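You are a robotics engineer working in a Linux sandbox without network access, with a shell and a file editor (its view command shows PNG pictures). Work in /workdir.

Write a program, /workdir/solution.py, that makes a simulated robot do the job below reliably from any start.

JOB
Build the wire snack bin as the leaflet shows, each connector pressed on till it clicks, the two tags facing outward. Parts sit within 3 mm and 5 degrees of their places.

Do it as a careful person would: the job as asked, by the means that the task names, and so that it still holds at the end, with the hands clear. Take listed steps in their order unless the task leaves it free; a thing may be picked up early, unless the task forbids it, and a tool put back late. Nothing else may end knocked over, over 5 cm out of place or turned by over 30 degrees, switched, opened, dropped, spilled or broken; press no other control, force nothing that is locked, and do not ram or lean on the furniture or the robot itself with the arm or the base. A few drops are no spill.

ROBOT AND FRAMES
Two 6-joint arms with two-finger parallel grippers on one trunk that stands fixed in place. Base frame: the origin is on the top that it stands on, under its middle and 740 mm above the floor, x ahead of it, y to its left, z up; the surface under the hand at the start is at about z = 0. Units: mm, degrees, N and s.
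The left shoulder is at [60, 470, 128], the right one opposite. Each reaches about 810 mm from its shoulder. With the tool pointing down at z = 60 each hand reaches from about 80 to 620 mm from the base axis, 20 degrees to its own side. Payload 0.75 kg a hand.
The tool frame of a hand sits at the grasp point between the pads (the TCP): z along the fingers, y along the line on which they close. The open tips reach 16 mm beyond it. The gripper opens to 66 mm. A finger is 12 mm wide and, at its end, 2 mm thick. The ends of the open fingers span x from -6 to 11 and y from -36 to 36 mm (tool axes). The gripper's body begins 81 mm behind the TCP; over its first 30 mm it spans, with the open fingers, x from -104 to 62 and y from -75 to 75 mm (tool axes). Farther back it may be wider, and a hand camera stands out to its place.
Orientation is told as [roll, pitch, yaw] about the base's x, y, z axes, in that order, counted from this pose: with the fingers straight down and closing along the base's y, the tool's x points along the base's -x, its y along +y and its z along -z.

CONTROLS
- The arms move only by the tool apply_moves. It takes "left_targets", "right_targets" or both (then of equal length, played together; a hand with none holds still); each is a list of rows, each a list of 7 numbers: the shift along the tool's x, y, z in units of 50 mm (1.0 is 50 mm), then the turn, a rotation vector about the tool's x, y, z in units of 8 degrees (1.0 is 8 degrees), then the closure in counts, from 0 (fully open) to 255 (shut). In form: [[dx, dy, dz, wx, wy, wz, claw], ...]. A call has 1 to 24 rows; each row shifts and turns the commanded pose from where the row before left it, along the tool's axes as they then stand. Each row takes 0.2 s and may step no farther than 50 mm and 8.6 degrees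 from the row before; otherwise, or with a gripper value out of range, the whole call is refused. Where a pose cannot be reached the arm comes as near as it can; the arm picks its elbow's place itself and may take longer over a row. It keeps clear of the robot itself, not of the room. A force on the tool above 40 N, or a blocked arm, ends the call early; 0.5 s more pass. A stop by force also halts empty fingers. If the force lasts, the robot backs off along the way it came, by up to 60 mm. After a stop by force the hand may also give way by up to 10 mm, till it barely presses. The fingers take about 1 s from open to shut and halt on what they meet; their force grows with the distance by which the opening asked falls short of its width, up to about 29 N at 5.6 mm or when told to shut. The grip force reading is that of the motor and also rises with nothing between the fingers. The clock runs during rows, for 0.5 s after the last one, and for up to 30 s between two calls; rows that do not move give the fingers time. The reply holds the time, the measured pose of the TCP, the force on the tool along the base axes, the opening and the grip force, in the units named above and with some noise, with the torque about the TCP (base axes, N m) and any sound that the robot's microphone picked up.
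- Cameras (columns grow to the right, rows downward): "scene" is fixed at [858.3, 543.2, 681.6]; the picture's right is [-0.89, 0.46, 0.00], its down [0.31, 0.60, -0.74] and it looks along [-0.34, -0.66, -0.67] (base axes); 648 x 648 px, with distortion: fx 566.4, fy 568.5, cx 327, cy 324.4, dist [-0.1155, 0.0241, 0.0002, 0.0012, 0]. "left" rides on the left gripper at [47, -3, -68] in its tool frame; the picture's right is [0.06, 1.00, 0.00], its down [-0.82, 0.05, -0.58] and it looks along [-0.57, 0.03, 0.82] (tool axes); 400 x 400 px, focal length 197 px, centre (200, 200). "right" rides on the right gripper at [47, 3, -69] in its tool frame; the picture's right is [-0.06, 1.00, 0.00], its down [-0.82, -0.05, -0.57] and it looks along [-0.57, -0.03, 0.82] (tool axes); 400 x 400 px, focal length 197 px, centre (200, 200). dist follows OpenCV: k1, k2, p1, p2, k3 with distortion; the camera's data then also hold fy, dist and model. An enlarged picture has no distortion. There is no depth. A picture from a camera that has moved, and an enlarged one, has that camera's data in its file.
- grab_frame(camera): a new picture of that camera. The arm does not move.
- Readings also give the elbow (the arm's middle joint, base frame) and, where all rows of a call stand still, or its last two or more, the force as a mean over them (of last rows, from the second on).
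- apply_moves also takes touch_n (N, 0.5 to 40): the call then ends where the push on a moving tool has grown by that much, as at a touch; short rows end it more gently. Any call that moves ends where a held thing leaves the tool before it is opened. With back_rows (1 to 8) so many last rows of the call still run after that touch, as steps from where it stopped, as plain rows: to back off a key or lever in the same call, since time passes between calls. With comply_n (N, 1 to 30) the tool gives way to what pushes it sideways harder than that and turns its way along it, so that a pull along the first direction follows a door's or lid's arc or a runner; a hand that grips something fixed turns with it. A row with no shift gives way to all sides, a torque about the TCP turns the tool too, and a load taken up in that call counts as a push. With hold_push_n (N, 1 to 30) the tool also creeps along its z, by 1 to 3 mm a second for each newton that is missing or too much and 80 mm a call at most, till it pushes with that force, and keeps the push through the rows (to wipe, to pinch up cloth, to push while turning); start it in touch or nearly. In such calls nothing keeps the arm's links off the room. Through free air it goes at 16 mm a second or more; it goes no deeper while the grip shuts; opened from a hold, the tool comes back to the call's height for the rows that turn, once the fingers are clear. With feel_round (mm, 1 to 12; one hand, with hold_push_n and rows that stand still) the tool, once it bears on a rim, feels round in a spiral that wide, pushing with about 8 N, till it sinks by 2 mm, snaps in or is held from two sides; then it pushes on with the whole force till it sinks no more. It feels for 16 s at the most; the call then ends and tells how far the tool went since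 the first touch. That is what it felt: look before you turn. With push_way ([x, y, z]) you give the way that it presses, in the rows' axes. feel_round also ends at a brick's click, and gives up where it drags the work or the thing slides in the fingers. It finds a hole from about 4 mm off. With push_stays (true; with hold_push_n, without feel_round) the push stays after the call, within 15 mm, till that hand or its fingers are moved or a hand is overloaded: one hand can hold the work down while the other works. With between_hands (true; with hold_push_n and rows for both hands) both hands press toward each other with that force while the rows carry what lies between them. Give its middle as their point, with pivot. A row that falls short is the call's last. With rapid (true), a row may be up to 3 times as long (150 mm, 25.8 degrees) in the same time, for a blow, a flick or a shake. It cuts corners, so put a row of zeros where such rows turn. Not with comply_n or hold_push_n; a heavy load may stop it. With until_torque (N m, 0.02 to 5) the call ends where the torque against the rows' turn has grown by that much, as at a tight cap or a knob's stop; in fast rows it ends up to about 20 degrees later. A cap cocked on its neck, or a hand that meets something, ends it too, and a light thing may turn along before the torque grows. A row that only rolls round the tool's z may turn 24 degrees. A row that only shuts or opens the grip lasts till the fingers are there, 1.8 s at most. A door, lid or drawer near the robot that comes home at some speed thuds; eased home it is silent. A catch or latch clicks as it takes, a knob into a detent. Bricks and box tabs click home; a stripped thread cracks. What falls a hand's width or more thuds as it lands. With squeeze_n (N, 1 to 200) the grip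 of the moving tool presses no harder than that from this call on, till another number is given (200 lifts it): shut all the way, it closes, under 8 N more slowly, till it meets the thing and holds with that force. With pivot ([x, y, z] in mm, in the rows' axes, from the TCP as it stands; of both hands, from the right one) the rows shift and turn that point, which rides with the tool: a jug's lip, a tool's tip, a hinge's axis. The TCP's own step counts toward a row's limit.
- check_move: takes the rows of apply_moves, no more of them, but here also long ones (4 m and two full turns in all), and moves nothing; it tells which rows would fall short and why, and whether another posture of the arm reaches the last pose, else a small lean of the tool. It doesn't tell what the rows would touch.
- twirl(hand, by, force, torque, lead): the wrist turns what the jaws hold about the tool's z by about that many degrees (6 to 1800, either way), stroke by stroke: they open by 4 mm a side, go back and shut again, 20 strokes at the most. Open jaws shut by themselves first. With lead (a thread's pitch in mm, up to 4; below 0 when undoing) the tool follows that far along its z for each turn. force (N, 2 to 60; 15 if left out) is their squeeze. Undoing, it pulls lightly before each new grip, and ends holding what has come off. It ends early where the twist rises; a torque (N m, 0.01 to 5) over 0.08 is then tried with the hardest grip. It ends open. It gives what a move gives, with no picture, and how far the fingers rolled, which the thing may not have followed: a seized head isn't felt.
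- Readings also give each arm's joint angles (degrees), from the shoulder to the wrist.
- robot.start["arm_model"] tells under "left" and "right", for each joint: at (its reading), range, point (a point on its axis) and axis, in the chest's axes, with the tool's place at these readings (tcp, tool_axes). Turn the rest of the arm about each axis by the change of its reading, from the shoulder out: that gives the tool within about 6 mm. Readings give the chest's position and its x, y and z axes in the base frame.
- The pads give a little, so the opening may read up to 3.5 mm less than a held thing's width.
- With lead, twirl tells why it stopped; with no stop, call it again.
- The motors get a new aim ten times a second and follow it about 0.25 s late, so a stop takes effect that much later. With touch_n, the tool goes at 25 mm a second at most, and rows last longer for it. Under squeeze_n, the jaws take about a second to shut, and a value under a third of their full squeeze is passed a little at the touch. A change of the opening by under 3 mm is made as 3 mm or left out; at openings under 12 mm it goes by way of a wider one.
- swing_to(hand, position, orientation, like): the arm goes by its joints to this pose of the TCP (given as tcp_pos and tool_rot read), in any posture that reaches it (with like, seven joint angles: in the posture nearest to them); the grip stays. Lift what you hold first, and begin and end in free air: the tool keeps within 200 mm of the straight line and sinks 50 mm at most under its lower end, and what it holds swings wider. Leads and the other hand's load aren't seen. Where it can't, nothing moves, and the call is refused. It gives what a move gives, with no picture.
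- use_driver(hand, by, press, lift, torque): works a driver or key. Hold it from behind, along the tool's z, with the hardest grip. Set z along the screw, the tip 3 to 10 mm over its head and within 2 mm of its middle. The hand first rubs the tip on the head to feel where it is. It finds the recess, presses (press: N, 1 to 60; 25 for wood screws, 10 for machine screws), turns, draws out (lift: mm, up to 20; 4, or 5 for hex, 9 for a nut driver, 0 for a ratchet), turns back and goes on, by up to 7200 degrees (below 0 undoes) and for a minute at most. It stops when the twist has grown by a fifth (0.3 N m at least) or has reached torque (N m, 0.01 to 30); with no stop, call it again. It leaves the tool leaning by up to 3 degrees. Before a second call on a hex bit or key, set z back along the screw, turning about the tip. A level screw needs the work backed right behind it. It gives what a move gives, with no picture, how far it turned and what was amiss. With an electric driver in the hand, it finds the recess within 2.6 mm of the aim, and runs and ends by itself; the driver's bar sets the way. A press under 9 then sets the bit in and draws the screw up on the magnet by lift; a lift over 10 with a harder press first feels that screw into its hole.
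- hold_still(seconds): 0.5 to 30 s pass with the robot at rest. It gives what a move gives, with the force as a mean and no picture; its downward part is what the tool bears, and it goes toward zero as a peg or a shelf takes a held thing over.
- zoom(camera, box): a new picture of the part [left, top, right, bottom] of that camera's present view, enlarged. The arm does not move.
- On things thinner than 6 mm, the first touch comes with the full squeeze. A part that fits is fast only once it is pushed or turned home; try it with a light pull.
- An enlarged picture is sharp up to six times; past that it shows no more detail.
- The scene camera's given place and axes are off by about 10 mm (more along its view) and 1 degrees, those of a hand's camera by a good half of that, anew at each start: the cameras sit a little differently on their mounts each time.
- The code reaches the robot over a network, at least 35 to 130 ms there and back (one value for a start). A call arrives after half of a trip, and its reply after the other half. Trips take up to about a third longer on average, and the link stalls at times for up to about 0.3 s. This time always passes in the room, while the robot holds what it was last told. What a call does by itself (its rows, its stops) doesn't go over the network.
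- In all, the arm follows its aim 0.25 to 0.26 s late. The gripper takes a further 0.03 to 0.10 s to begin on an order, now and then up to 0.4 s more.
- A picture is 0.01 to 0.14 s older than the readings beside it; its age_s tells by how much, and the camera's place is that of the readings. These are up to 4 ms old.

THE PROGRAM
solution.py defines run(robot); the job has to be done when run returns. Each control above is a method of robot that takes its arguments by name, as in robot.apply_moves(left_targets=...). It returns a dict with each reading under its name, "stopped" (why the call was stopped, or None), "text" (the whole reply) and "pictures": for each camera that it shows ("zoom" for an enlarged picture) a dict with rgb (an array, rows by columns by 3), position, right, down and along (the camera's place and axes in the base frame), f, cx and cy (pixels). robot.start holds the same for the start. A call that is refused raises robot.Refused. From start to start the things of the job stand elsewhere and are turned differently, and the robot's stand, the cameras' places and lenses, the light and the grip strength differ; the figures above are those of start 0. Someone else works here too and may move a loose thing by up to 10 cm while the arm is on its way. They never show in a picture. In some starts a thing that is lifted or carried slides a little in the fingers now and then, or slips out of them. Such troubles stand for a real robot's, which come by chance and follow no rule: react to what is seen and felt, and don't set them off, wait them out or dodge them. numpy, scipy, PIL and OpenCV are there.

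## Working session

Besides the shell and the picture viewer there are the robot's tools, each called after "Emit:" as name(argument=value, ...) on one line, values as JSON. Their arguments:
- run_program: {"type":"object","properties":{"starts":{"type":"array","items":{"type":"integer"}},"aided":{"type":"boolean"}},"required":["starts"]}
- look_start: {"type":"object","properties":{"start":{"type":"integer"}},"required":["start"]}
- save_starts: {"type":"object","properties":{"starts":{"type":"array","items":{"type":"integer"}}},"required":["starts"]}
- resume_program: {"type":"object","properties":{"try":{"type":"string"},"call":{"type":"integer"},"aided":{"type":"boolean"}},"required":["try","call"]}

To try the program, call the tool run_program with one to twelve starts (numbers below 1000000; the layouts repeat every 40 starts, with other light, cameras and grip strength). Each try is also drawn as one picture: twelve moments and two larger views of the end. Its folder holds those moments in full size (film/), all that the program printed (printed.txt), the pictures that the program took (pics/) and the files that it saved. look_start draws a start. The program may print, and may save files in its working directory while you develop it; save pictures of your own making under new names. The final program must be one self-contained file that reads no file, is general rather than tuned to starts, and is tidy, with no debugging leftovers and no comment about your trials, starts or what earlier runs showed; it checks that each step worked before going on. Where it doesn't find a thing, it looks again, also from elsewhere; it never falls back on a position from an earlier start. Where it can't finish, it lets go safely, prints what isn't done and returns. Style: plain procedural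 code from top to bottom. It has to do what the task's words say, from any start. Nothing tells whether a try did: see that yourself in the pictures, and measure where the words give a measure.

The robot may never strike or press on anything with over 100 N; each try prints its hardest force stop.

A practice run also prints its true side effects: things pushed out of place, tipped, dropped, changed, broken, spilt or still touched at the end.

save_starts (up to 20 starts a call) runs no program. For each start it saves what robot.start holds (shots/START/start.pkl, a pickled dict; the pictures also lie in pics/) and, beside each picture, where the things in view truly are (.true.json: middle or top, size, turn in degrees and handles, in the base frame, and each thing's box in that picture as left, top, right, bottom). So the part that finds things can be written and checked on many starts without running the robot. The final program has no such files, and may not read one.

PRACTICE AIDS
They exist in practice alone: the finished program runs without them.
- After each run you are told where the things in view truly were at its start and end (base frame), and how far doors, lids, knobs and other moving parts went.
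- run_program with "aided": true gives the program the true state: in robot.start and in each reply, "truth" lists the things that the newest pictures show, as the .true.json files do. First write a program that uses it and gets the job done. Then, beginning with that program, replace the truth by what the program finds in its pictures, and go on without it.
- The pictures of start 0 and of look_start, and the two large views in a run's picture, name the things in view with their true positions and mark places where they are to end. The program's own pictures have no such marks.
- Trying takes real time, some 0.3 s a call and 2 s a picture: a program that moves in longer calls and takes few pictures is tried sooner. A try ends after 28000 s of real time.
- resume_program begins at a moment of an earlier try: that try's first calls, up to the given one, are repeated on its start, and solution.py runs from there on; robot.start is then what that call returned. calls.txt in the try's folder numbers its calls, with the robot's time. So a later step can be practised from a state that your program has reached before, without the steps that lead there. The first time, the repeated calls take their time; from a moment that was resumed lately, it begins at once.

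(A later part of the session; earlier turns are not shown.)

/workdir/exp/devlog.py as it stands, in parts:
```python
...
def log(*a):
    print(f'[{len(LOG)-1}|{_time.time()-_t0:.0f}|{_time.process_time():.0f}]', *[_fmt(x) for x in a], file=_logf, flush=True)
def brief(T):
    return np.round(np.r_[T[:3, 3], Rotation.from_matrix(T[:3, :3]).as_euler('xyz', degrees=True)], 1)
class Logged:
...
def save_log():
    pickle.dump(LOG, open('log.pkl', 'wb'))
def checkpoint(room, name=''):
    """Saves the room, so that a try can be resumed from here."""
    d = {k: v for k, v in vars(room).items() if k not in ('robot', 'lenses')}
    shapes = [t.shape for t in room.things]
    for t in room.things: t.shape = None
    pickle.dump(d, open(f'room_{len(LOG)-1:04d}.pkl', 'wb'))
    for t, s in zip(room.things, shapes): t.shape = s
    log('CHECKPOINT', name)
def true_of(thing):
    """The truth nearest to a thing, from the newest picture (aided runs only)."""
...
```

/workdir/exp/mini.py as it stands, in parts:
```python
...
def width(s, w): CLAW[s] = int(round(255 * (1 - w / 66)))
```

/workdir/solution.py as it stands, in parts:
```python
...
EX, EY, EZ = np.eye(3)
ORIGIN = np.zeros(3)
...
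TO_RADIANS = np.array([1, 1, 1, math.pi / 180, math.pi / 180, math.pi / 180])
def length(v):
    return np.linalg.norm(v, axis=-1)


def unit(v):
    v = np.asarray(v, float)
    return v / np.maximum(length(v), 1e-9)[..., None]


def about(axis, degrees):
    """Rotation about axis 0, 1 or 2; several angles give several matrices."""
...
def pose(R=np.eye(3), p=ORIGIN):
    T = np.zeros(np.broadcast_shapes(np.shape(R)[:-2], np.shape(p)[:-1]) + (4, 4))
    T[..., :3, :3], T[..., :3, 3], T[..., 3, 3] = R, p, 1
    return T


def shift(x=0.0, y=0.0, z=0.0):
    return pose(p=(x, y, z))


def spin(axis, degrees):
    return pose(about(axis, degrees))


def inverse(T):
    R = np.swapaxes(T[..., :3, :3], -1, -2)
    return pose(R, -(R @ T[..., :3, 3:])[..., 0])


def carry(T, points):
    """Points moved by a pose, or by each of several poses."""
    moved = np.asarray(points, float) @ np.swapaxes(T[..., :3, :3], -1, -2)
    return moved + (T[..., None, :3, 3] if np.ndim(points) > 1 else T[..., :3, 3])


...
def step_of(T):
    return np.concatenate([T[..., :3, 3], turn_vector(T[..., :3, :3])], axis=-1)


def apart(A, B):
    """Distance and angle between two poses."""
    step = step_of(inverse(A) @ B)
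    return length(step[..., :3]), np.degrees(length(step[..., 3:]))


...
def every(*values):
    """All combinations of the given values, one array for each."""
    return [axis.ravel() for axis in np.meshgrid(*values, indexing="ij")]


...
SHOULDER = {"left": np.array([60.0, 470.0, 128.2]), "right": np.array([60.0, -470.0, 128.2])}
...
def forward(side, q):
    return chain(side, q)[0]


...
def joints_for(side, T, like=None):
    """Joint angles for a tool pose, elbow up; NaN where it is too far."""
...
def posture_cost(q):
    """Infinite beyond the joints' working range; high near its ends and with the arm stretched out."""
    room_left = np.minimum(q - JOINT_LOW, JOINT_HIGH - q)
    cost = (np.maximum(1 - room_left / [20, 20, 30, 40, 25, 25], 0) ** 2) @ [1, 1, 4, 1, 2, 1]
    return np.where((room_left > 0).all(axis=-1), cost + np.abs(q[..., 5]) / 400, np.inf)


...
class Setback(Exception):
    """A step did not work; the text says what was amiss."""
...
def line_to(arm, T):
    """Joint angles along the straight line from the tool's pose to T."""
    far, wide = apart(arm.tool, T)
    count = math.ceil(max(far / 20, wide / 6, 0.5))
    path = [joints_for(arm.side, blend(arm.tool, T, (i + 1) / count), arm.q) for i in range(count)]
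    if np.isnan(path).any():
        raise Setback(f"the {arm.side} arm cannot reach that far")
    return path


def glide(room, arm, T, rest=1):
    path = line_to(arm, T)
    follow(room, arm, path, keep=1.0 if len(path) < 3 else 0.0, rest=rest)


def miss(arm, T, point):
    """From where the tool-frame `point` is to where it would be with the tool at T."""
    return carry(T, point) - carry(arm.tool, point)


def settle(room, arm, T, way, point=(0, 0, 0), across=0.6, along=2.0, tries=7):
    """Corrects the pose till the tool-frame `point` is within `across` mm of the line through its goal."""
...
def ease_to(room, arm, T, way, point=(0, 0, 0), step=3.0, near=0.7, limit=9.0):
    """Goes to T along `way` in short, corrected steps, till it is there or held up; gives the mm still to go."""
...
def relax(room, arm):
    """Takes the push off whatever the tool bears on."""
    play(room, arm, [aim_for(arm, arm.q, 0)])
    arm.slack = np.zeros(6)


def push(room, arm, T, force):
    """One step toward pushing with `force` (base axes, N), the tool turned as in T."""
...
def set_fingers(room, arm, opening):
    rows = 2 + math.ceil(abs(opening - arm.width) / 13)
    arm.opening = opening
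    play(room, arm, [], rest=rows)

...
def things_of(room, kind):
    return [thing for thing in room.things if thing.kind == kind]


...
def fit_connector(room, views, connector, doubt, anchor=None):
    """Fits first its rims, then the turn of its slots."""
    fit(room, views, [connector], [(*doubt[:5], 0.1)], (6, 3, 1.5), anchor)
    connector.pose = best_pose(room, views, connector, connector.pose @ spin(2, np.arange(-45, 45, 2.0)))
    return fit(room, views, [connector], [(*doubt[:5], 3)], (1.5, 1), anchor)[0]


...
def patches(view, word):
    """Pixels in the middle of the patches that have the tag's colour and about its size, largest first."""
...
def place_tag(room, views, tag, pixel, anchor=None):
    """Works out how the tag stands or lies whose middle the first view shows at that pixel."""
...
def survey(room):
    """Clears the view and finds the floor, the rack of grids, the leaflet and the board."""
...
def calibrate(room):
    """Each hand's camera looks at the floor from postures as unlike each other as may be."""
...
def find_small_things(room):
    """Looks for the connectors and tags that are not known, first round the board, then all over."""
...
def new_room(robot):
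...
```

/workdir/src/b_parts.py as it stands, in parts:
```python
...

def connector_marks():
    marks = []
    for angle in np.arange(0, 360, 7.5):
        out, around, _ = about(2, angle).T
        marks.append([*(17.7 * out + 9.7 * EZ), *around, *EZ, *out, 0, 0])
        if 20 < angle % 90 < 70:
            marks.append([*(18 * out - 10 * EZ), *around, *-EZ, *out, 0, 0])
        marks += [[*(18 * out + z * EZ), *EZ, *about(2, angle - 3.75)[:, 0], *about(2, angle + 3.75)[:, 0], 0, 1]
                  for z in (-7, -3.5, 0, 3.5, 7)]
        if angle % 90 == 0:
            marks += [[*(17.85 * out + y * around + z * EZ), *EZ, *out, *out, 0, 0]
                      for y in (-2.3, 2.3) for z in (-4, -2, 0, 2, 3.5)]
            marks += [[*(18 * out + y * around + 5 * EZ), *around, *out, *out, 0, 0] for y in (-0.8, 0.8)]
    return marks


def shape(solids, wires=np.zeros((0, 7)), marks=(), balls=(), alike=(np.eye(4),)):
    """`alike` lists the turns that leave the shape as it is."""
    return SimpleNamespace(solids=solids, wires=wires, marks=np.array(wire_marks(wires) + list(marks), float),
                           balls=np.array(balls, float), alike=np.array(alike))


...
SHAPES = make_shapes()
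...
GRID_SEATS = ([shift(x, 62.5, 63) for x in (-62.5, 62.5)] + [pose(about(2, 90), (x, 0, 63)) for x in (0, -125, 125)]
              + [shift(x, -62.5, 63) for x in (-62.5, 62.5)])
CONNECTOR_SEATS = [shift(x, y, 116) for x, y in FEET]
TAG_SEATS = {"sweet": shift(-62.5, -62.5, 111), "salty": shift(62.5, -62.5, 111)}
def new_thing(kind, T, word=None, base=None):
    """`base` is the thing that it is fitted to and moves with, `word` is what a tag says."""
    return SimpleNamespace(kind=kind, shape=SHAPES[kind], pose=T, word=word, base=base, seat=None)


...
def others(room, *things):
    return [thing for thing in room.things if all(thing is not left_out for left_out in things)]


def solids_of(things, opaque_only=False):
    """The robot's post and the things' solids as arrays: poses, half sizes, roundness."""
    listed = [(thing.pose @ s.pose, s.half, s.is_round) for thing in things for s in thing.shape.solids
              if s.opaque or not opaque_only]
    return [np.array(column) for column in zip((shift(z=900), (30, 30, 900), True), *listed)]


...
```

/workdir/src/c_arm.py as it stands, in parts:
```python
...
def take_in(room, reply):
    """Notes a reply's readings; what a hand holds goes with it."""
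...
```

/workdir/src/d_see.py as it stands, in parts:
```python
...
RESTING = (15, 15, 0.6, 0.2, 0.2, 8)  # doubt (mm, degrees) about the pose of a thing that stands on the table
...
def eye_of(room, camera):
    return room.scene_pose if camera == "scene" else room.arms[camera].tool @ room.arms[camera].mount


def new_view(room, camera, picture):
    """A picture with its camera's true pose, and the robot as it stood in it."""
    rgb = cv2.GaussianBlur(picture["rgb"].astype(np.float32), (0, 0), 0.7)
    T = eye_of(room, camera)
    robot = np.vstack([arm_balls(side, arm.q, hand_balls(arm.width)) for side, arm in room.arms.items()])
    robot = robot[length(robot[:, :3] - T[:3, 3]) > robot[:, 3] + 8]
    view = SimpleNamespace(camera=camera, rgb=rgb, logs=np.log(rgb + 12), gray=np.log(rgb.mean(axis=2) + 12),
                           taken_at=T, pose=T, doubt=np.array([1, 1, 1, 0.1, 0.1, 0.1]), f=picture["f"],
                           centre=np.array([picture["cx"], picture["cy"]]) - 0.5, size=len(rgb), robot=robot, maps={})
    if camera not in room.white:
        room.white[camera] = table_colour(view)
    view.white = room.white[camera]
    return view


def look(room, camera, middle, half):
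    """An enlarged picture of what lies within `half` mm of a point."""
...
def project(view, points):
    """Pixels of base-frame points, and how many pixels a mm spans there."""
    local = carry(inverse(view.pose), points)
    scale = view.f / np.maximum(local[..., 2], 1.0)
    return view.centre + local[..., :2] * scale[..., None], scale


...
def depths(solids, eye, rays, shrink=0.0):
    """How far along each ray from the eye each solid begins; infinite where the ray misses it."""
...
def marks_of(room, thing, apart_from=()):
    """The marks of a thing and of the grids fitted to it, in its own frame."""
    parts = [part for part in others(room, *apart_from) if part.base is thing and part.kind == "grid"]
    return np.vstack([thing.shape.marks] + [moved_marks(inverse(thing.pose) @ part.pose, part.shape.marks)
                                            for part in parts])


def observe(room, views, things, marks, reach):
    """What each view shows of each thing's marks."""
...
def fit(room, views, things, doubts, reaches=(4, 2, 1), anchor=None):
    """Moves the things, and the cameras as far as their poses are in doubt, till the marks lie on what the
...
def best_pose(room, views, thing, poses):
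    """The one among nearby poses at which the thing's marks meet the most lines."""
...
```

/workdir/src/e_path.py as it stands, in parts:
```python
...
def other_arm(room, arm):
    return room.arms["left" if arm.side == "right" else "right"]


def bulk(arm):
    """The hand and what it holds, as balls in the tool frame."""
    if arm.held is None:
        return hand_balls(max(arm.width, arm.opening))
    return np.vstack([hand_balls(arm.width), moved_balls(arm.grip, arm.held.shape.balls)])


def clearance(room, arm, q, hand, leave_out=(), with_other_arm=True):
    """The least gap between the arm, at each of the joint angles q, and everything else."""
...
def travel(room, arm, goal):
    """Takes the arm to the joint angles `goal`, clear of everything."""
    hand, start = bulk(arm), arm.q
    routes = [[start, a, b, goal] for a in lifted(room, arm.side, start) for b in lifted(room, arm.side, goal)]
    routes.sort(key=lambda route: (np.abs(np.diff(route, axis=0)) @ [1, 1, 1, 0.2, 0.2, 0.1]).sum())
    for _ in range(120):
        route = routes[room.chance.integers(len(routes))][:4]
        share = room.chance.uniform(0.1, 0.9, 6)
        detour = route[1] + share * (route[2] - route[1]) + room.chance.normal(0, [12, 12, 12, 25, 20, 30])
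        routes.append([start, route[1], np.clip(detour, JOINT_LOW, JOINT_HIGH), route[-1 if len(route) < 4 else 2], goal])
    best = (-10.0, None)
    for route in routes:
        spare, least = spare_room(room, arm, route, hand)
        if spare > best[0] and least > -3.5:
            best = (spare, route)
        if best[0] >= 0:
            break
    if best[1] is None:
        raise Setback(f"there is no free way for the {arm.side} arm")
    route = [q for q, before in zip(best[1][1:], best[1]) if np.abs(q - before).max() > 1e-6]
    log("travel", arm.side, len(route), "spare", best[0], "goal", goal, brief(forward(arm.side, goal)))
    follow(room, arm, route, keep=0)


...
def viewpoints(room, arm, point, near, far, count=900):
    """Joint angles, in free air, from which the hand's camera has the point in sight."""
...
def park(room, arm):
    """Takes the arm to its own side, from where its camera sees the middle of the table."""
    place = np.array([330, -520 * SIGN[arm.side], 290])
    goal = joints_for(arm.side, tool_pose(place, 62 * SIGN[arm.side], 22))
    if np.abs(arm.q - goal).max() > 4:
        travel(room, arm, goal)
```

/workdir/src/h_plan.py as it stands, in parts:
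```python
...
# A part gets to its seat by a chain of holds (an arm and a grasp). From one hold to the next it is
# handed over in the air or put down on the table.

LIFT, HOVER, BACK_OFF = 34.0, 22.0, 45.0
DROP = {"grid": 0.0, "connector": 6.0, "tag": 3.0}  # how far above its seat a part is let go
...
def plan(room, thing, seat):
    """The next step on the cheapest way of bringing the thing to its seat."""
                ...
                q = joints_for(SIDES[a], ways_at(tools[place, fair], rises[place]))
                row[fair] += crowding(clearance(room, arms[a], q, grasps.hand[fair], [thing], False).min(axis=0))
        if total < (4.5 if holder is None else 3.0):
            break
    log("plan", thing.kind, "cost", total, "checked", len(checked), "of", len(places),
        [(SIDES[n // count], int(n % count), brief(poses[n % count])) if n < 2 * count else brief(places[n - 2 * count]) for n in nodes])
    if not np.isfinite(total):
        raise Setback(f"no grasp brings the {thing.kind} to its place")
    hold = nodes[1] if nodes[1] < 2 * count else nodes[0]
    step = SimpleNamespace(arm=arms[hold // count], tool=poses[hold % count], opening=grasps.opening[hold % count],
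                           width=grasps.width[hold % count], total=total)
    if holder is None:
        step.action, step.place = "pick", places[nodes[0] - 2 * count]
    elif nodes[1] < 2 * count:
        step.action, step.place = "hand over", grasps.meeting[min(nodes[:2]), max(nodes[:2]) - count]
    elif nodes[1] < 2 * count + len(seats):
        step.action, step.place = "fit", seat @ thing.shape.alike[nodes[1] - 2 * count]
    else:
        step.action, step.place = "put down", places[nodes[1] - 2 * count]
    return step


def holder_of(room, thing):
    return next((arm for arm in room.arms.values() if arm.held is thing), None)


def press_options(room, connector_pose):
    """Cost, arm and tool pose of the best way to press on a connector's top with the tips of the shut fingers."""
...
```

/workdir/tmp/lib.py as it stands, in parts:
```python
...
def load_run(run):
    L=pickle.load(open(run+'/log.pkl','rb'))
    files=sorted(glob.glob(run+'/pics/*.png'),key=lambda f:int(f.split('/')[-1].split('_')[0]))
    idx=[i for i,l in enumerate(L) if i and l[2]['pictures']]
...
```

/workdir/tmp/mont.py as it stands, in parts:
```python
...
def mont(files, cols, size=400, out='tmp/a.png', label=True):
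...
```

```bash
cd /workdir && cat > src/i_act.py <<'E'

# ------------------------------------------------------------------ looking closely

HELD = {"grid": (6, 1, 6, 2, 6, 2), "connector": (3, 3, 3, 5, 5, 5), "tag": (4, 4, 4, 5, 5, 5)}
AT_REST = {"grid": (2, 2, 1, 2, 1, 1), "connector": (6, 6, 3, 3, 3, 3), "tag": (5, 5, 5, 4, 4, 4)}
SPAN = {"grid": 100, "connector": 55, "tag": 60}  # how much of the surroundings a close look takes in
ENOUGH = {"grid": 0.7, "connector": 0.5, "tag": 0.4}  # the share of a part's marks that has to fit


def views_of(room, arm, middle, half):
    """Pictures of a spot: from this hand, the scene camera and the other hand, as far as they face it."""
    return [look(room, camera, middle, half) for camera in (arm.side, "scene", other_arm(room, arm).side)
            if unit(carry(inverse(eye_of(room, camera)), middle))[2] > 0.72]


def confirm(thing, shown, share):
    log("  seen", thing.kind, shown, share, brief(thing.pose), true_of(thing))
    if shown < 15 or share < ENOUGH.get(thing.kind, 0.7):
        raise Setback(f"the {thing.kind} is not where it should be")


def inspect(room, thing):
    """A close, slanting look at a connector or a tag tells how it is turned."""
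    middle = thing.pose[:3, 3]
    arm = min(room.arms.values(), key=lambda arm: length(middle - SHOULDER[arm.side]))
    park(room, other_arm(room, arm))
    options = viewpoints(room, arm, middle, 140, 240)
    if len(options):
        sights = carry(forward(arm.side, options), arm.mount[:3, 3]) - middle
        hidden = depths(solids_of(others(room, thing), opaque_only=True), middle, unit(sights), -8).min(axis=0) < 140
        cost = 3 * hidden + 4 * np.abs(unit(sights)[:, 2] - 0.55) + np.abs(options - arm.q).max(axis=1) / 100
        travel(room, arm, options[np.argmin(cost)])
    views = [look(room, camera, middle, 55) for camera in (arm.side, "scene")]
    if thing.kind == "connector":
        confirm(thing, *fit_connector(room, views, thing, (6, 6, 4, 6, 6), arm.side))
    else:
        pixels = patches(views[0], thing.word)
        if not len(pixels) or place_tag(room, views, thing, pixels[0], arm.side) < 0.66:
            raise Setback("the tag is not where it should be")


def gauge(room, arm, views, also=()):
    """Measures how the part lies in the fingers, and where the things in `also` stand."""
    thing = arm.held
    doubts = [HELD[thing.kind]] + [RESTING] * len(also)
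    results = fit(room, views, [thing, *also], doubts, (5, 2.5, 1.2), views[0].camera)
    if results[0][1] < ENOUGH[thing.kind] + 0.15:
        x, z, swung = every(np.arange(-12, 13, 2), np.arange(-6, 13, 2), np.arange(-30, 31, 3))
        slides = pose(about(1, swung), np.c_[x, 0 * x, z])
        first, thing.pose = thing.pose, best_pose(room, views, thing, arm.tool @ slides @ arm.grip)
        again = fit(room, views, [thing, *also], doubts, (3, 1.2), views[0].camera)
        log("  slid?", results[0], again[0], brief(inverse(first) @ thing.pose))
        if again[0][1] > results[0][1]:
            results = again
        else:
            thing.pose = first
    for each, result in zip([thing, *also], results):
        confirm(each, *result)
    log("  grip change", step_of(inverse(arm.grip) @ inverse(arm.tool) @ thing.pose) / TO_RADIANS, [step_of(inverse(v.taken_at) @ v.pose) / TO_RADIANS for v in views])
    arm.grip = inverse(arm.tool) @ thing.pose


# ------------------------------------------------------------------ handling the parts


def close_in(room, arm, T):
    """The last stretch to a grasp, along the fingers."""
    way = T[:3, 2]
    glide(room, arm, T @ shift(z=-24))
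    settle(room, arm, T @ shift(z=-16), way, across=1.2, along=4)
    if ease_to(room, arm, T, way, step=6) > 3:
        raise Setback(f"the {arm.side} hand meets something")
    settle(room, arm, T, way, across=0.9, along=1.2, tries=2)


def shut_on(room, thing, step, T):
    arm = step.arm
    set_fingers(room, arm, 0)
    log("  shut", arm.width, "for", step.width, miss(arm, T, ORIGIN))
    if not -0.25 * step.width - 0.5 < arm.width - step.width < 3.5:
        raise Setback(f"the fingers do not have the {thing.kind} as they should")
    x, _, z = (inverse(arm.tool) @ T)[:3, 3]
    arm.held, arm.grip, thing.base = thing, shift(x, 0, z) @ inverse(step.tool), None


def let_go(room, arm, opening):
    relax(room, arm)
    arm.held = None
    set_fingers(room, arm, opening)
    glide(room, arm, arm.tool @ shift(z=-18))
    glide(room, arm, arm.tool @ shift(z=18 - BACK_OFF))


def pick_up(room, thing, step):
    arm, tool = step.arm, inverse(thing.pose) @ step.place @ step.tool
    park(room, other_arm(room, arm))
    arm.opening = step.opening
    travel(room, arm, joints_for(arm.side, thing.pose @ tool @ shift(z=-BACK_OFF)))
    views = views_of(room, arm, thing.pose[:3, 3], SPAN[thing.kind])
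    if thing.base is room.rack:
        fit(room, views, [room.rack], [RESTING], (6, 3), arm.side)
    confirm(thing, *fit(room, views, [thing], [AT_REST[thing.kind]], (4, 2, 1.2), arm.side)[0])
    T = thing.pose @ tool
    close_in(room, arm, T)
    shut_on(room, thing, step, T)
    if ease_to(room, arm, shift(z=LIFT) @ arm.tool, EZ, step=12, near=3, limit=14) > 8:
        raise Setback(f"the {thing.kind} does not come free")


def hand_over(room, thing, step):
    giver = holder_of(room, thing)
    taker = other_arm(room, giver)
    park(room, taker)
    travel(room, giver, joints_for(giver.side, step.place @ inverse(giver.grip)))
    gauge(room, giver, views_of(room, giver, thing.pose[:3, 3], SPAN[thing.kind]))
    taker.opening = step.next.opening
    travel(room, taker, joints_for(taker.side, thing.pose @ step.next.tool @ shift(z=-BACK_OFF)))
    gauge(room, giver, views_of(room, taker, thing.pose[:3, 3], SPAN[thing.kind]))
    T = thing.pose @ step.next.tool
    close_in(room, taker, T)
    shut_on(room, thing, step.next, T)
    let_go(room, giver, step.opening)
    park(room, giver)


def put_down(room, thing, step):
    arm, T = step.arm, step.place @ inverse(step.arm.grip)
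    park(room, other_arm(room, arm))
    travel(room, arm, joints_for(arm.side, shift(z=LIFT) @ T))
    gauge(room, arm, views_of(room, arm, thing.pose[:3, 3], SPAN[thing.kind]))
    T = step.place @ inverse(arm.grip)
    glide(room, arm, shift(z=12) @ T)
    ease_to(room, arm, shift(z=-0.5) @ T, -EZ, step=4, limit=4)
    let_go(room, arm, step.opening)


def roomy_approach(room, arm, T):
    """Joint angles a little above T, to the side that has the most room."""
    ways = np.vstack([about(2, np.arange(0, 360, 30)) @ (34, 0, 22), 40 * EZ])
    q = joints_for(arm.side, pose(p=np.array([0.3, 0.65, 1])[:, None, None] * ways) @ T, joints_for(arm.side, T))
    cost = posture_cost(q).max(axis=0)
    fair = np.isfinite(cost)
    if not fair.any():
        raise Setback(f"the {arm.side} arm cannot reach that far")
    cost[fair] -= np.minimum(clearance(room, arm, q[:, fair], bulk(arm)), 24).sum(axis=0) / 6
    return q[-1, np.argmin(cost)]


def off_seat(room, thing, seat):
    """Shift (the floor's axes) and angle between a part and its seat."""
    far, wide = apart(room.floor.pose @ seat @ thing.shape.alike, thing.pose)
    return carry(inverse(room.floor.pose), thing.pose[:3, 3]) - seat[:3, 3], wide.min()


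def fit_in(room, thing, step):
    """Lowers the part onto its seat. A tag comes from outside, so that its long leg leads it onto the wire."""
    arm, floor, drop = step.arm, room.floor, DROP[thing.kind]
    outside, inside = (5.0, 0.8) if thing.kind == "tag" else (0.0, 0.0)

    def tool_at(height, inward=0.0):
        return floor.pose @ shift(0, inward, height) @ step.place @ inverse(arm.grip)

    def check():
        middle = thing.pose[:3, 3] - 25 * EZ * (thing.kind == "grid")
        gauge(room, arm, views_of(room, arm, middle, SPAN[thing.kind] + 15), [floor])
        return carry(inverse(arm.tool), thing.pose[:3, 3] - 56 * EZ * (thing.kind == "grid"))

    park(room, other_arm(room, arm))
    travel(room, arm, roomy_approach(room, arm, tool_at(HOVER, -outside)))
    lowest = check()
    for _ in range(3):
        glide(room, arm, tool_at(HOVER + 2, -outside))
        settle(room, arm, tool_at(HOVER, -outside), -EZ, lowest, across=1.0)
        lowest = check()
        settle(room, arm, tool_at(HOVER - 2, inside), -EZ, lowest)
        left = ease_to(room, arm, tool_at(drop - 1, inside), -EZ, lowest, step=2.5, limit=6)
        relax(room, arm)
        lowest = check()
        off, angle = off_seat(room, thing, step.place)
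        log("  lowered", left, off, angle)
        if length(off[:2]) < 2.5 and off[2] < drop + 3 and angle < (2.5 if thing.kind == "grid" else 8):
            let_go(room, arm, step.opening)
            thing.pose, thing.base, thing.seat = floor.pose @ step.place, floor, step.place
            return
        ease_to(room, arm, shift(z=HOVER - off[2]) @ arm.tool, EZ, step=8, near=2)
    raise Setback(f"the {thing.kind} does not go onto its seat")


def check_seated(room, arm, thing, high=0.0):
    """Looks whether a part sits on its seat, or at most `high` above it."""
    views = views_of(room, arm, thing.pose[:3, 3], SPAN[thing.kind] + 15)
    results = fit(room, views, [thing, room.floor], [(2, 2, 3, 2, 2, 2), RESTING], (5, 2.5, 1.2), arm.side)
    confirm(thing, *results[0])
    off, angle = off_seat(room, thing, thing.seat)
    log("  seated", off, angle)
    if length(off - np.clip(off[2], 0, high) * EZ) > 2.8 or angle > 4.5 + high:
        thing.base = None
        raise Setback(f"the {thing.kind} does not sit right")


def press_home(room, connector):
    """Presses on a connector with the tips of the shut fingers, harder and harder till it clicks."""
    cost, arm, T, tip = press_options(room, room.floor.pose @ connector.seat)
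    if not np.isfinite(cost):
        raise Setback("no hand reaches the connector's top")
    tool = inverse(room.floor.pose) @ T
    park(room, other_arm(room, arm))
    arm.opening = 0
    travel(room, arm, joints_for(arm.side, shift(z=LIFT) @ T))
    check_seated(room, arm, connector, DROP["connector"] + 2)
    T, clicks = room.floor.pose @ tool, room.clicks
    glide(room, arm, shift(z=14) @ T)
    settle(room, arm, shift(z=10) @ T, -EZ, tip, across=1.0)
    ease_to(room, arm, shift(z=-4) @ T, -EZ, tip, step=3, limit=4)
    for force in (10, 14, 17, 20, 23, 26, 29, 31, 33, 35, 36):
        if room.clicks == clicks and length(miss(arm, T, tip)[:2]) < 9:
            push(room, arm, T, -force * EZ)
            log("  push", force, arm.force, miss(arm, T, tip))
    connector.clicked = room.clicks > clicks
    relax(room, arm)
    glide(room, arm, shift(z=LIFT) @ arm.tool)
    if not connector.clicked:
        raise Setback("the connector does not click")
    check_seated(room, arm, connector)


def bring(room, thing, seat):
    """Takes a part to its seat, hold by hold."""
    actions = {"pick": pick_up, "hand over": hand_over, "put down": put_down, "fit": fit_in}
    for _ in range(8):
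        if thing.kind != "grid" and holder_of(room, thing) is None:
            inspect(room, thing)
        step = plan(room, thing, seat)
        log("STEP", step.action, thing.kind, step.arm.side)
        actions[step.action](room, thing, step)
        if step.action == "fit":
            return check_seated(room, step.arm, thing, DROP["connector"] + 2 if thing.kind == "connector" else 0)
    raise Setback(f"the {thing.kind} does not get to its seat")
E
python3 - <<'E'
import re
s=open('src/h_plan.py').read()
old=s[s.index("    hold = nodes[1] if nodes[1] < 2 * count else nodes[0]"):s.index("    elif nodes[1] < 2 * count + len(seats):")]
new='''    step, *later = [SimpleNamespace(arm=arms[node // count], tool=poses[node % count], total=total,
                                    opening=grasps.opening[node % count], width=grasps.width[node % count])
                    for node in nodes if node < 2 * count]
    if holder is None:
        step.action, step.place = "pick", places[nodes[0] - 2 * count]
    elif nodes[1] < 2 * count:
        step.action, step.place = "hand over", grasps.meeting[min(nodes[:2]), max(nodes[:2]) - count]
        step.next = later[0]
'''
s=s.replace(old,new); open('src/h_plan.py','w').write(s)
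s=open('src/e_path.py').read()
s=s.replace('''    hand, start = bulk(arm), arm.q
    routes''','''    hand, start = bulk(arm), arm.q
    if np.isnan(goal).any() or clearance(room, arm, goal, hand) < -1.5:
        raise Setback(f"there is no room for the {arm.side} arm")
    routes''')
open('src/e_path.py','w').write(s)
s=open('src/b_parts.py').read()
s=s.replace("word=word, base=base, seat=None)","word=word, base=base, seat=None, clicked=False)")
open('src/b_parts.py','w').write(s)
s=open('src/d_see.py').read()
s=s.replace("taken_at=T, pose=T, doubt=np.array([1, 1, 1, 0.1, 0.1, 0.1]), f=picture[\"f\"],","taken_at=T, pose=T, doubt=np.array([1, 1, 1, 0.1, 0.1, 0.1]) * (2 if camera == \"scene\" else 1), f=picture[\"f\"],")
open('src/d_see.py','w').write(s)
E
cat > exp/e11.py <<'E'

def run(robot):
    room = new_room(Logged(robot))
    try:
        survey(room); checkpoint(room, 'surveyed')
        calibrate(room); room.margin = 22
        find_small_things(room)
        T = room.floor.pose
        if -T[:3, 1] @ (SHOULDER['left'] - T[:3, 3]) < 0: room.floor.pose = T @ spin(2, 180)
        checkpoint(room, 'calibrated')
        for seat in GRID_SEATS:
            bring(room, max((t for t in things_of(room, 'grid') if t.base is room.rack), key=lambda t: t.pose[0, 3]), seat); checkpoint(room, 'grid')
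        for seat in CONNECTOR_SEATS:
            c = min((t for t in things_of(room, 'connector') if t.base is None), key=lambda t: length(t.pose[:3, 3] - SHOULDER['left']))
            bring(room, c, seat); press_home(room, c); checkpoint(room, 'connector')
        for w, seat in TAG_SEATS.items():
            bring(room, [t for t in things_of(room, 'tag') if t.word == w][0], seat); checkpoint(room, 'tag')
        for arm in room.arms.values(): park(room, arm)
    except Exception:
        log(_tb.format_exc())
    finally:
        save_log()
E
sed -i "s/if k not in ('robot', 'lenses')}/if k not in ('robot', 'lenses', 'grasps')}/" exp/devlog.py
cat src/*.py exp/devlog.py exp/e11.py > solution.py; python3 -m pyflakes solution.py 2>/dev/null | head; python3 -c "import ast;ast.parse(open('solution.py').read())"; python3 - <<'E'
import pickle
L=pickle.load(open('/workdir/runs/016_start0/log.pkl','rb'))
for l in L[-3:]: print(l[0], list(l[2].keys())[:30])
print(L[-1][2]['truth'][:3])
E
```

```text
zoom ['stopped', '2.02 times; it has an f, cx and cy of its own', 'truth', 'text', 'pictures']
zoom ['stopped', '5.71 times; it has an f, cx and cy of its own', 'truth', 'text', 'pictures']
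zoom ['stopped', '5.89 times; it has an f, cx and cy of its own', 'truth', 'text', 'pictures']
[{'name': 'wire bin floor', 'centre': [519.0, -90.0, 10.0], 'size': [286.0, 161.0, 20.0], 'yaw': -112.0, 'tilt': 0, 'foot_top_z': [0.0, 20.0]}, {'name': 'wire grid', 'centre': [632.0, -361.0, 67.0], 'size': [116.0, 4.0, 116.0], 'yaw': 88.0, 'tilt': 0, 'foot_top_z': [9.0, 125.0]}, {'name': 'wire grid', 'centre': [595.0, -360.0, 67.0], 'size': [116.0, 4.0, 116.0], 'yaw': 88.0, 'tilt': 0, 'foot_top_z': [9.0, 125.0]}]
```

Emit:
run_program(starts=[4,15], aided=true)

```text
start 4: the program ran to its end; ended at 230 s after 123 calls; force stops 0; side effects: none; picture: runs/017_start4/film.png
truly, at the start (base frame, mm): wire bin floor middle [440.0, 185.0, 10.0], turned -2.0 degrees; wire grid middle [590.0, -91.0, 67.0], turned 107.0 degrees; wire grid middle [554.0, -102.0, 67.0], turned 107.0 degrees; wire grid middle [519.0, -112.0, 67.0], turned 107.0 degrees; wire grid middle [484.0, -123.0, 67.0], turned 107.0 degrees; wire grid middle [448.0, -133.0, 67.0], turned 107.0 degrees; wire grid middle [413.0, -144.0, 67.0], turned 107.0 degrees; wire grid middle [377.0, -155.0, 67.0], turned 107.0 degrees; sweet tag middle [375.0, 455.0, 36.0], turned 90.0 degrees; salty tag middle [375.0, 365.0, 36.0], turned 90.0 degrees; slotted connector middle [599.0, 339.0, 19.0], turned 11.0 degrees; slotted connector middle [612.0, 419.0, 17.0], turned 35.0 degrees; slotted connector middle [538.0, 361.0, 19.0], turned -97.0 degrees; slotted connector middle [505.0, 450.0, 19.0], turned 165.0 degrees; slotted connector middle [436.0, 342.0, 19.0], turned 169.0 degrees; slotted connector middle [435.0, 450.0, 19.0], turned -145.0 degrees
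truly, at the end (base frame, mm): wire bin floor middle [441.0, 185.0, 10.0], turned -2.0 degrees; wire grid middle [501.0, 120.0, 63.0], turned -92.0 degrees; wire grid middle [554.0, -102.0, 67.0], turned 107.0 degrees; wire grid middle [519.0, -112.0, 67.0], turned 107.0 degrees; wire grid middle [483.0, -123.0, 67.0], turned 107.0 degrees; wire grid middle [448.0, -133.0, 67.0], turned 107.0 degrees; wire grid middle [413.0, -144.0, 67.0], turned 107.0 degrees; wire grid middle [377.0, -155.0, 67.0], turned 107.0 degrees; sweet tag middle [375.0, 455.0, 36.0], turned 90.0 degrees; salty tag middle [375.0, 365.0, 36.0], turned 90.0 degrees; slotted connector middle [599.0, 339.0, 19.0], turned 11.0 degrees; slotted connector middle [612.0, 419.0, 17.0], turned 35.0 degrees; slotted connector middle [538.0, 361.0, 19.0], turned -97.0 degrees; slotted connector middle [505.0, 450.0, 19.0], turned 165.0 degrees; slotted connector middle [436.0, 342.0, 19.0], turned 169.0 degrees; slotted connector middle [435.0, 450.0, 19.0], turned -145.0 degrees

start 15: the program ran to its end; ended at 196 s after 72 calls; force stops 0; side effects: none; picture: runs/017_start15/film.png
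truly, at the start (base frame, mm): wire bin floor middle [448.0, 116.0, 10.0], turned -167.0 degrees; wire grid middle [606.0, -196.0, 67.0], turned 97.0 degrees; wire grid middle [569.0, -200.0, 67.0], turned 97.0 degrees; wire grid middle [533.0, -205.0, 67.0], turned 97.0 degrees; wire grid middle [496.0, -209.0, 67.0], turned 97.0 degrees; wire grid middle [459.0, -213.0, 67.0], turned 97.0 degrees; wire grid middle [422.0, -218.0, 67.0], turned 97.0 degrees; wire grid middle [386.0, -222.0, 67.0], turned 97.0 degrees; sweet tag middle [375.0, 405.0, 36.0], turned 90.0 degrees; salty tag middle [375.0, 315.0, 36.0], turned 90.0 degrees; slotted connector middle [512.0, 461.0, 16.0], turned -65.0 degrees; slotted connector middle [602.0, 348.0, 19.0], turned 161.0 degrees; slotted connector middle [517.0, 335.0, 19.0], turned -12.0 degrees; slotted connector middle [505.0, 400.0, 19.0], turned 165.0 degrees; slotted connector middle [456.0, 342.0, 19.0], turned -18.0 degrees; slotted connector middle [437.0, 425.0, 19.0], turned -171.0 degrees
truly, at the end (base frame, mm): wire bin floor middle [448.0, 116.0, 10.0], turned -167.0 degrees; wire grid middle [606.0, -196.0, 67.0], turned 97.0 degrees; wire grid middle [569.0, -200.0, 67.0], turned 97.0 degrees; wire grid middle [533.0, -205.0, 67.0], turned 97.0 degrees; wire grid middle [496.0, -209.0, 67.0], turned 97.0 degrees; wire grid middle [459.0, -213.0, 67.0], turned 97.0 degrees; wire grid middle [422.0, -218.0, 67.0], turned 97.0 degrees; wire grid middle [386.0, -222.0, 67.0], turned 97.0 degrees; sweet tag middle [375.0, 405.0, 36.0], turned 90.0 degrees; salty tag middle [375.0, 315.0, 36.0], turned 90.0 degrees; slotted connector middle [512.0, 461.0, 16.0], turned -65.0 degrees; slotted connector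 middle [602.0, 348.0, 19.0], turned 161.0 degrees; slotted connector middle [517.0, 335.0, 19.0], turned -12.0 degrees; slotted connector middle [505.0, 400.0, 19.0], turned 165.0 degrees; slotted connector middle [456.0, 342.0, 19.0], turned -18.0 degrees; slotted connector middle [437.0, 425.0, 19.0], turned -171.0 degrees
```

```bash
cd /workdir && cat > tmp/tail.sh <<'E'
#!/bin/bash
# usage: tail.sh RUNDIR [N]
awk '/CHECKPOINT calibrated/{f=1} f' runs/$1/log.txt | grep -v -e '\] search' -e 'connector?' -e '^    [a-z^~ ]' | cut -c1-${3:-230} | tail -${2:-40}
E
chmod +x tmp/tail.sh; tmp/tail.sh 017_start4 60; tmp/tail.sh 017_start15
```

```text
[67|157|34] CHECKPOINT calibrated
[67|159|35] plan grid cost 2.92 checked 2 of 13 [[588.9, -95.0, 67.0, -0.0, 0.0, 106.2], ['left', 76, [56.0, 0.0, 0.0, -180.0, 75.0, 0.0]], [501.0, 117.4, 62.9, 22.5, -89.9, -25.4]]
[67|159|35] STEP pick grid left
[67|159|35] travel left 1 spare 3.0 goal [32.4, 49.8, 69.3, 101.2, 40.6, -117.5] [561.1, 0.5, 78.6, 180.0, 75.0, 106.2]
[72|166|35]   seen grid 67 0.82 [589.0, -95.3, 63.4, 0.5, 0.4, 105.9] ['off', [-1.0, -4.3, -3.6], 'yaw', 105.92, 107.0, 'tilt', 0.62, 0]
[84|176|35]   shut 0.8 for 1.2 [-1.0, 0.8, -1.0]
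[87|180|35] plan grid cost 1.21 checked 1 of 8 [['left', 76, [54.9, -0.0, 1.0, -180.0, 75.0, 0.0]], [501.0, 117.4, 62.9, 22.5, -89.9, -25.4]]
[87|180|35] STEP fit grid left
[87|180|36] travel left 3 spare 3.0 goal [42.0, 36.1, 46.6, -9.4, 85.6, -141.1] [500.0, 117.4, 179.8, -180.0, -14.9, -2.9]
[92|190|36]   seen grid 125 0.96 [500.3, 117.0, 123.3, -140.9, -89.7, 138.3] ['off', [1.3, -3.0, -0.7], 'yaw', 138.33, 126.0, 'tilt', 90.25, 90]
[92|190|36]   seen floor 240 0.97 [442.2, 183.4, -0.8, 0.1, -0.1, 177.0] ['off', [2.2, -1.6, -10.8], 'yaw', 177.02, -2.0, 'tilt', 0.09, 0]
[92|190|36]   grip change [2.0, 0.1, -1.7, 0.4, -0.8, 0.5] [[-0.0, 0.0, -0.1, 0.0, -0.0, -0.0], [0.9, 0.4, -0.5, -0.0, -0.0, 0.0], [-0.0, -1.5, -1.1, 0.1, 0.1, 0.0]]
[97|194|36]   seen grid 97 0.98 [501.0, 118.5, 83.3, -6.8, -89.9, 3.9] ['off', [1.0, -2.5, -0.7], 'yaw', 3.95, 53.0, 'tilt', 89.86, 90]
[97|194|36]   seen floor 199 0.97 [442.2, 183.9, -0.6, 0.1, -0.0, 177.0] ['off', [2.2, -1.1, -10.6], 'yaw', 176.98, -2.0, 'tilt', 0.09, 0]
[97|194|36]   grip change [-0.0, 0.1, 0.1, 0.1, -0.0, 0.2] [[-0.0, -0.0, -0.0, 0.0, 0.0, -0.0], [0.4, 0.4, -1.1, -0.0, 0.0, 0.1], [0.1, -1.4, -0.9, 0.1, 0.1, -0.0]]
[112|212|36]   seen grid 80 0.95 [502.5, 117.2, 61.9, -58.6, -89.7, 55.8] ['off', [0.5, -2.8, -1.1], 'yaw', 55.78, 88.0, 'tilt', 89.86, 90]
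[112|212|36]   seen floor 201 0.96 [443.0, 183.2, -0.8, -0.0, -0.0, 177.1] ['off', [2.0, -1.8, -10.8], 'yaw', 177.08, -2.0, 'tilt', 0.06, 0]
[112|212|36]   grip change [0.1, 0.1, 0.3, 0.1, 0.4, -0.3] [[-0.0, -0.0, -0.0, 0.0, 0.0, -0.0], [0.2, 0.5, -1.0, -0.0, 0.0, 0.0], [0.2, -1.3, -0.9, 0.1, 0.1, -0.0]]
[112|212|36]   lowered 0.46 [-0.2, 0.3, -0.3] 0.31
[119|219|36]   seen grid 87 0.9 [503.3, 118.1, 61.0, -8.7, -89.9, 5.7] ['off', [2.3, -1.9, -2.0], 'yaw', 5.72, -92.0, 'tilt', 89.89, 90]
[119|219|36]   seated [-0.5, -1.0, -0.9] 0.07
[119|219|36] CHECKPOINT grid
[119|219|36] plan grid cost 3.03 checked 3 of 13 [[553.0, -104.5, 62.5, -0.1, -0.1, 106.3], ['left', 57, [56.0, 0.0, 30.0, 180.0, 60.0, 0.0]], [377.9, 123.6, 62.0, 20.5, -89.9, -23.4]]
[119|219|36] STEP pick grid left
[119|219|36] travel left 2 spare 0.03 goal [37.2, 41.0, 68.5, 65.0, 34.6, -80.9] [526.3, -13.4, 115.1, 179.9, 59.9, 106.1]
[123|223|36]   seen grid 91 0.54 [554.0, -103.2, 63.4, 0.2, 0.1, 106.2] ['off', [-0.0, -1.2, -3.6], 'yaw', 106.24, 107.0, 'tilt', 0.21, 0]
[123|224|36] Traceback (most recent call last):
  File "solution.py", line 1724, in run
  File "solution.py", line 1655, in bring
  File "solution.py", line 1522, in pick_up
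  File "solution.py", line 1439, in confirm
<run_path>.Setback: the grid is not where it should be

[67|165|35] CHECKPOINT calibrated
[67|166|36] plan grid cost 3.25 checked 3 of 13 [[619.9, -198.2, 68.8, -14.0, -0.0, 96.6], ['right', 22, [0.0, 0.0, 56.0, 180.0, -30.0, 0.0]], [523.1, 65.6, 62.9, 5.8, 89.9, -161.4]]
[67|166|36] STEP pick grid right
[67|167|36] travel left 2 spare 38.0 goal [-26.3, -17.9, 99.6, 22.2, 97.0, -85.3] [330.0, 520.0, 290.0, -180.0, 22.0, 118.0]
[68|172|36] travel right 1 spare 3.0 goal [15.6, 37.2, 53.2, 28.8, 73.1, 90.8] [599.7, -223.3, 160.9, 164.0, -29.0, 104.6]
[72|176|36]   seen grid 106 0.63 [609.2, -200.4, 66.8, -1.1, 2.9, 96.2] ['off', [3.2, -4.4, -0.2], 'yaw', 96.19, 97.0, 'tilt', 3.07, 0]
[72|176|36] Traceback (most recent call last):
  File "solution.py", line 1724, in run
  File "solution.py", line 1655, in bring
  File "solution.py", line 1522, in pick_up
  File "solution.py", line 1439, in confirm
<run_path>.Setback: the grid is not where it should be
```

```bash
cd /workdir && cat >> tmp/lib.py <<'E'
import warnings; warnings.simplefilter('ignore')
def true_of(t): return ''
def checkpoint(room,name=''): pass
class Replay:
    class Refused(Exception): pass
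    def __init__(s,run,at):
        s.L,s.files=load_run(run); s.at=at; s.start=s.L[0][2]
        for c in s.start['pictures']: s.start['pictures'][c]['rgb']=np.zeros((648 if c=='scene' else 400,)*2+(3,),np.uint8)
    def __getattr__(s,name):
        def call(**k):
            if s.at+1>=len(s.L) or s.L[s.at+1][0]!=name: raise EOFError(f'{s.at+1}: {name}')
            s.at+=1; r=s.L[s.at][2]
            for c in r['pictures']: r['pictures'][c]['rgb']=cv2.imread(s.files[s.at])[:,:,::-1].copy()
            return r
        return call
def room_at(run,n):
    """The room of the last checkpoint up to call n, with a replaying robot."""
    run='runs/'+run; f=[f for f in sorted(glob.glob(run+'/room_*.pkl')) if int(f[-8:-4])<=n][-1]
    room=SimpleNamespace(**pickle.load(open(f,'rb'))); room.robot=Replay(run,int(f[-8:-4])); room.lenses=room.robot.start['pictures']; room.grasps={}
    for t in room.things: t.shape=SHAPES[t.kind]
    return room
def views_at(room,first,last):
    """Replays the readings up to these calls and gives their pictures as views."""
    R=room.robot; out=[]
    for i in range(R.at+1,last+1):
        name,k,r=R.L[i]
        if name=='zoom':
            if i>=first: R.at=i-1; out.append(new_view(room,k['camera'],R.zoom()['pictures']['zoom']))
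        elif 'left_tcp_pos' in r: take_in(room,r)
    R.at=last; return out
def draw_fit(room,views,things,reach=1.2,size=600):
    ims=[]; S=observe(room,views,things,[marks_of(room,t,things) for t in things],reach)
    for v,view in enumerate(views):
        k=size/view.size; im=cv2.resize(np.clip(view.rgb[:,:,::-1],0,255).astype(np.uint8),(size,size),interpolation=cv2.INTER_CUBIC)
        for s in S:
            if s.view==v:
                px,sc=project(view,carry(things[s.thing].pose,s.points)); err=((s.found-px)*s.across).sum(1); ok=s.counts&(np.abs(err)<np.maximum(.55*sc,.7))
                for p,o in zip(px,ok): cv2.circle(im,tuple((((p+.5)*k-.5)*16).astype(int)),24,(0,255,0) if o else (0,0,255),-1,cv2.LINE_AA,4)
        ims.append(im)
    return ims
def show(ims,cols=3,size=600):
    os.path.exists('tmp/a.png') and os.remove('tmp/a.png'); mont(ims,cols,size)
E
cat > tmp/d0.py <<'E'
exec(open('tmp/lib.py').read())
ims=[]
for run,a,b in (('017_start4',121,123),('017_start15',70,72)):
    room=room_at(run,a); V=views_at(room,a,b); g=max((t for t in things_of(room,'grid') if t.base is room.rack),key=lambda t:t.pose[0,3])
    print(brief(room.rack.pose),fit(room,V,[room.rack],[RESTING],(6,3),V[0].camera),brief(room.rack.pose),[step_of(inverse(v.taken_at)@v.pose)/TO_RADIANS for v in V])
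    print(fit(room,V,[g],[AT_REST['grid']],(4,2,1.2),V[0].camera),brief(g.pose),[step_of(inverse(v.taken_at)@v.pose)/TO_RADIANS for v in V])
    ims+=draw_fit(room,V,[g])
show(ims)
E
python3 tmp/d0.py
```

```text
[ 482.  -125.1   -4.6    0.1   -0.1   16.3] [(397, np.float64(0.929471032745592))] [ 482.4 -124.2   -4.5    0.1   -0.2   16.5] [array([-0. ,  0.2,  0. , -0. , -0. , -0. ]), array([ 0.6, -0.3,  1.2, -0.1,  0.1, -0.3]), array([-0.4, -3.4,  2.2,  0.1,  0.1, -0.3])]
[(91, np.float64(0.5384615384615384))] [ 554.  -103.2   63.4    0.2    0.1  106.2] [array([0., 0., 0., 0., 0., 0.]), array([ 0.,  0.,  0., -0., -0.,  0.]), array([ 0.1, -0.5,  0.2,  0.1,  0. , -0. ])]
[ 496.2 -212.5    0.2    0.     0.     6.6] [(173, np.float64(0.5433526011560693))] [ 500.9 -214.9    0.6   -0.2    0.     6.7] [array([-0. , -0. ,  0.1,  0. ,  0. ,  0. ]), array([ 1.8,  1. , -3.1, -0.2, -0.3,  0. ]), array([-0.5,  1.7, -0.1, -0.2, -0. , -0.2])]
[(106, np.float64(0.6320754716981132))] [ 609.2 -200.4   66.8   -1.1    2.9   96.2] [array([ 0., -0., -0., -0., -0.,  0.]), array([-0.1,  0.3,  0. , -0. , -0. ,  0.2]), array([-0.8,  0. ,  0. , -0. ,  0. ,  0.1])]
```

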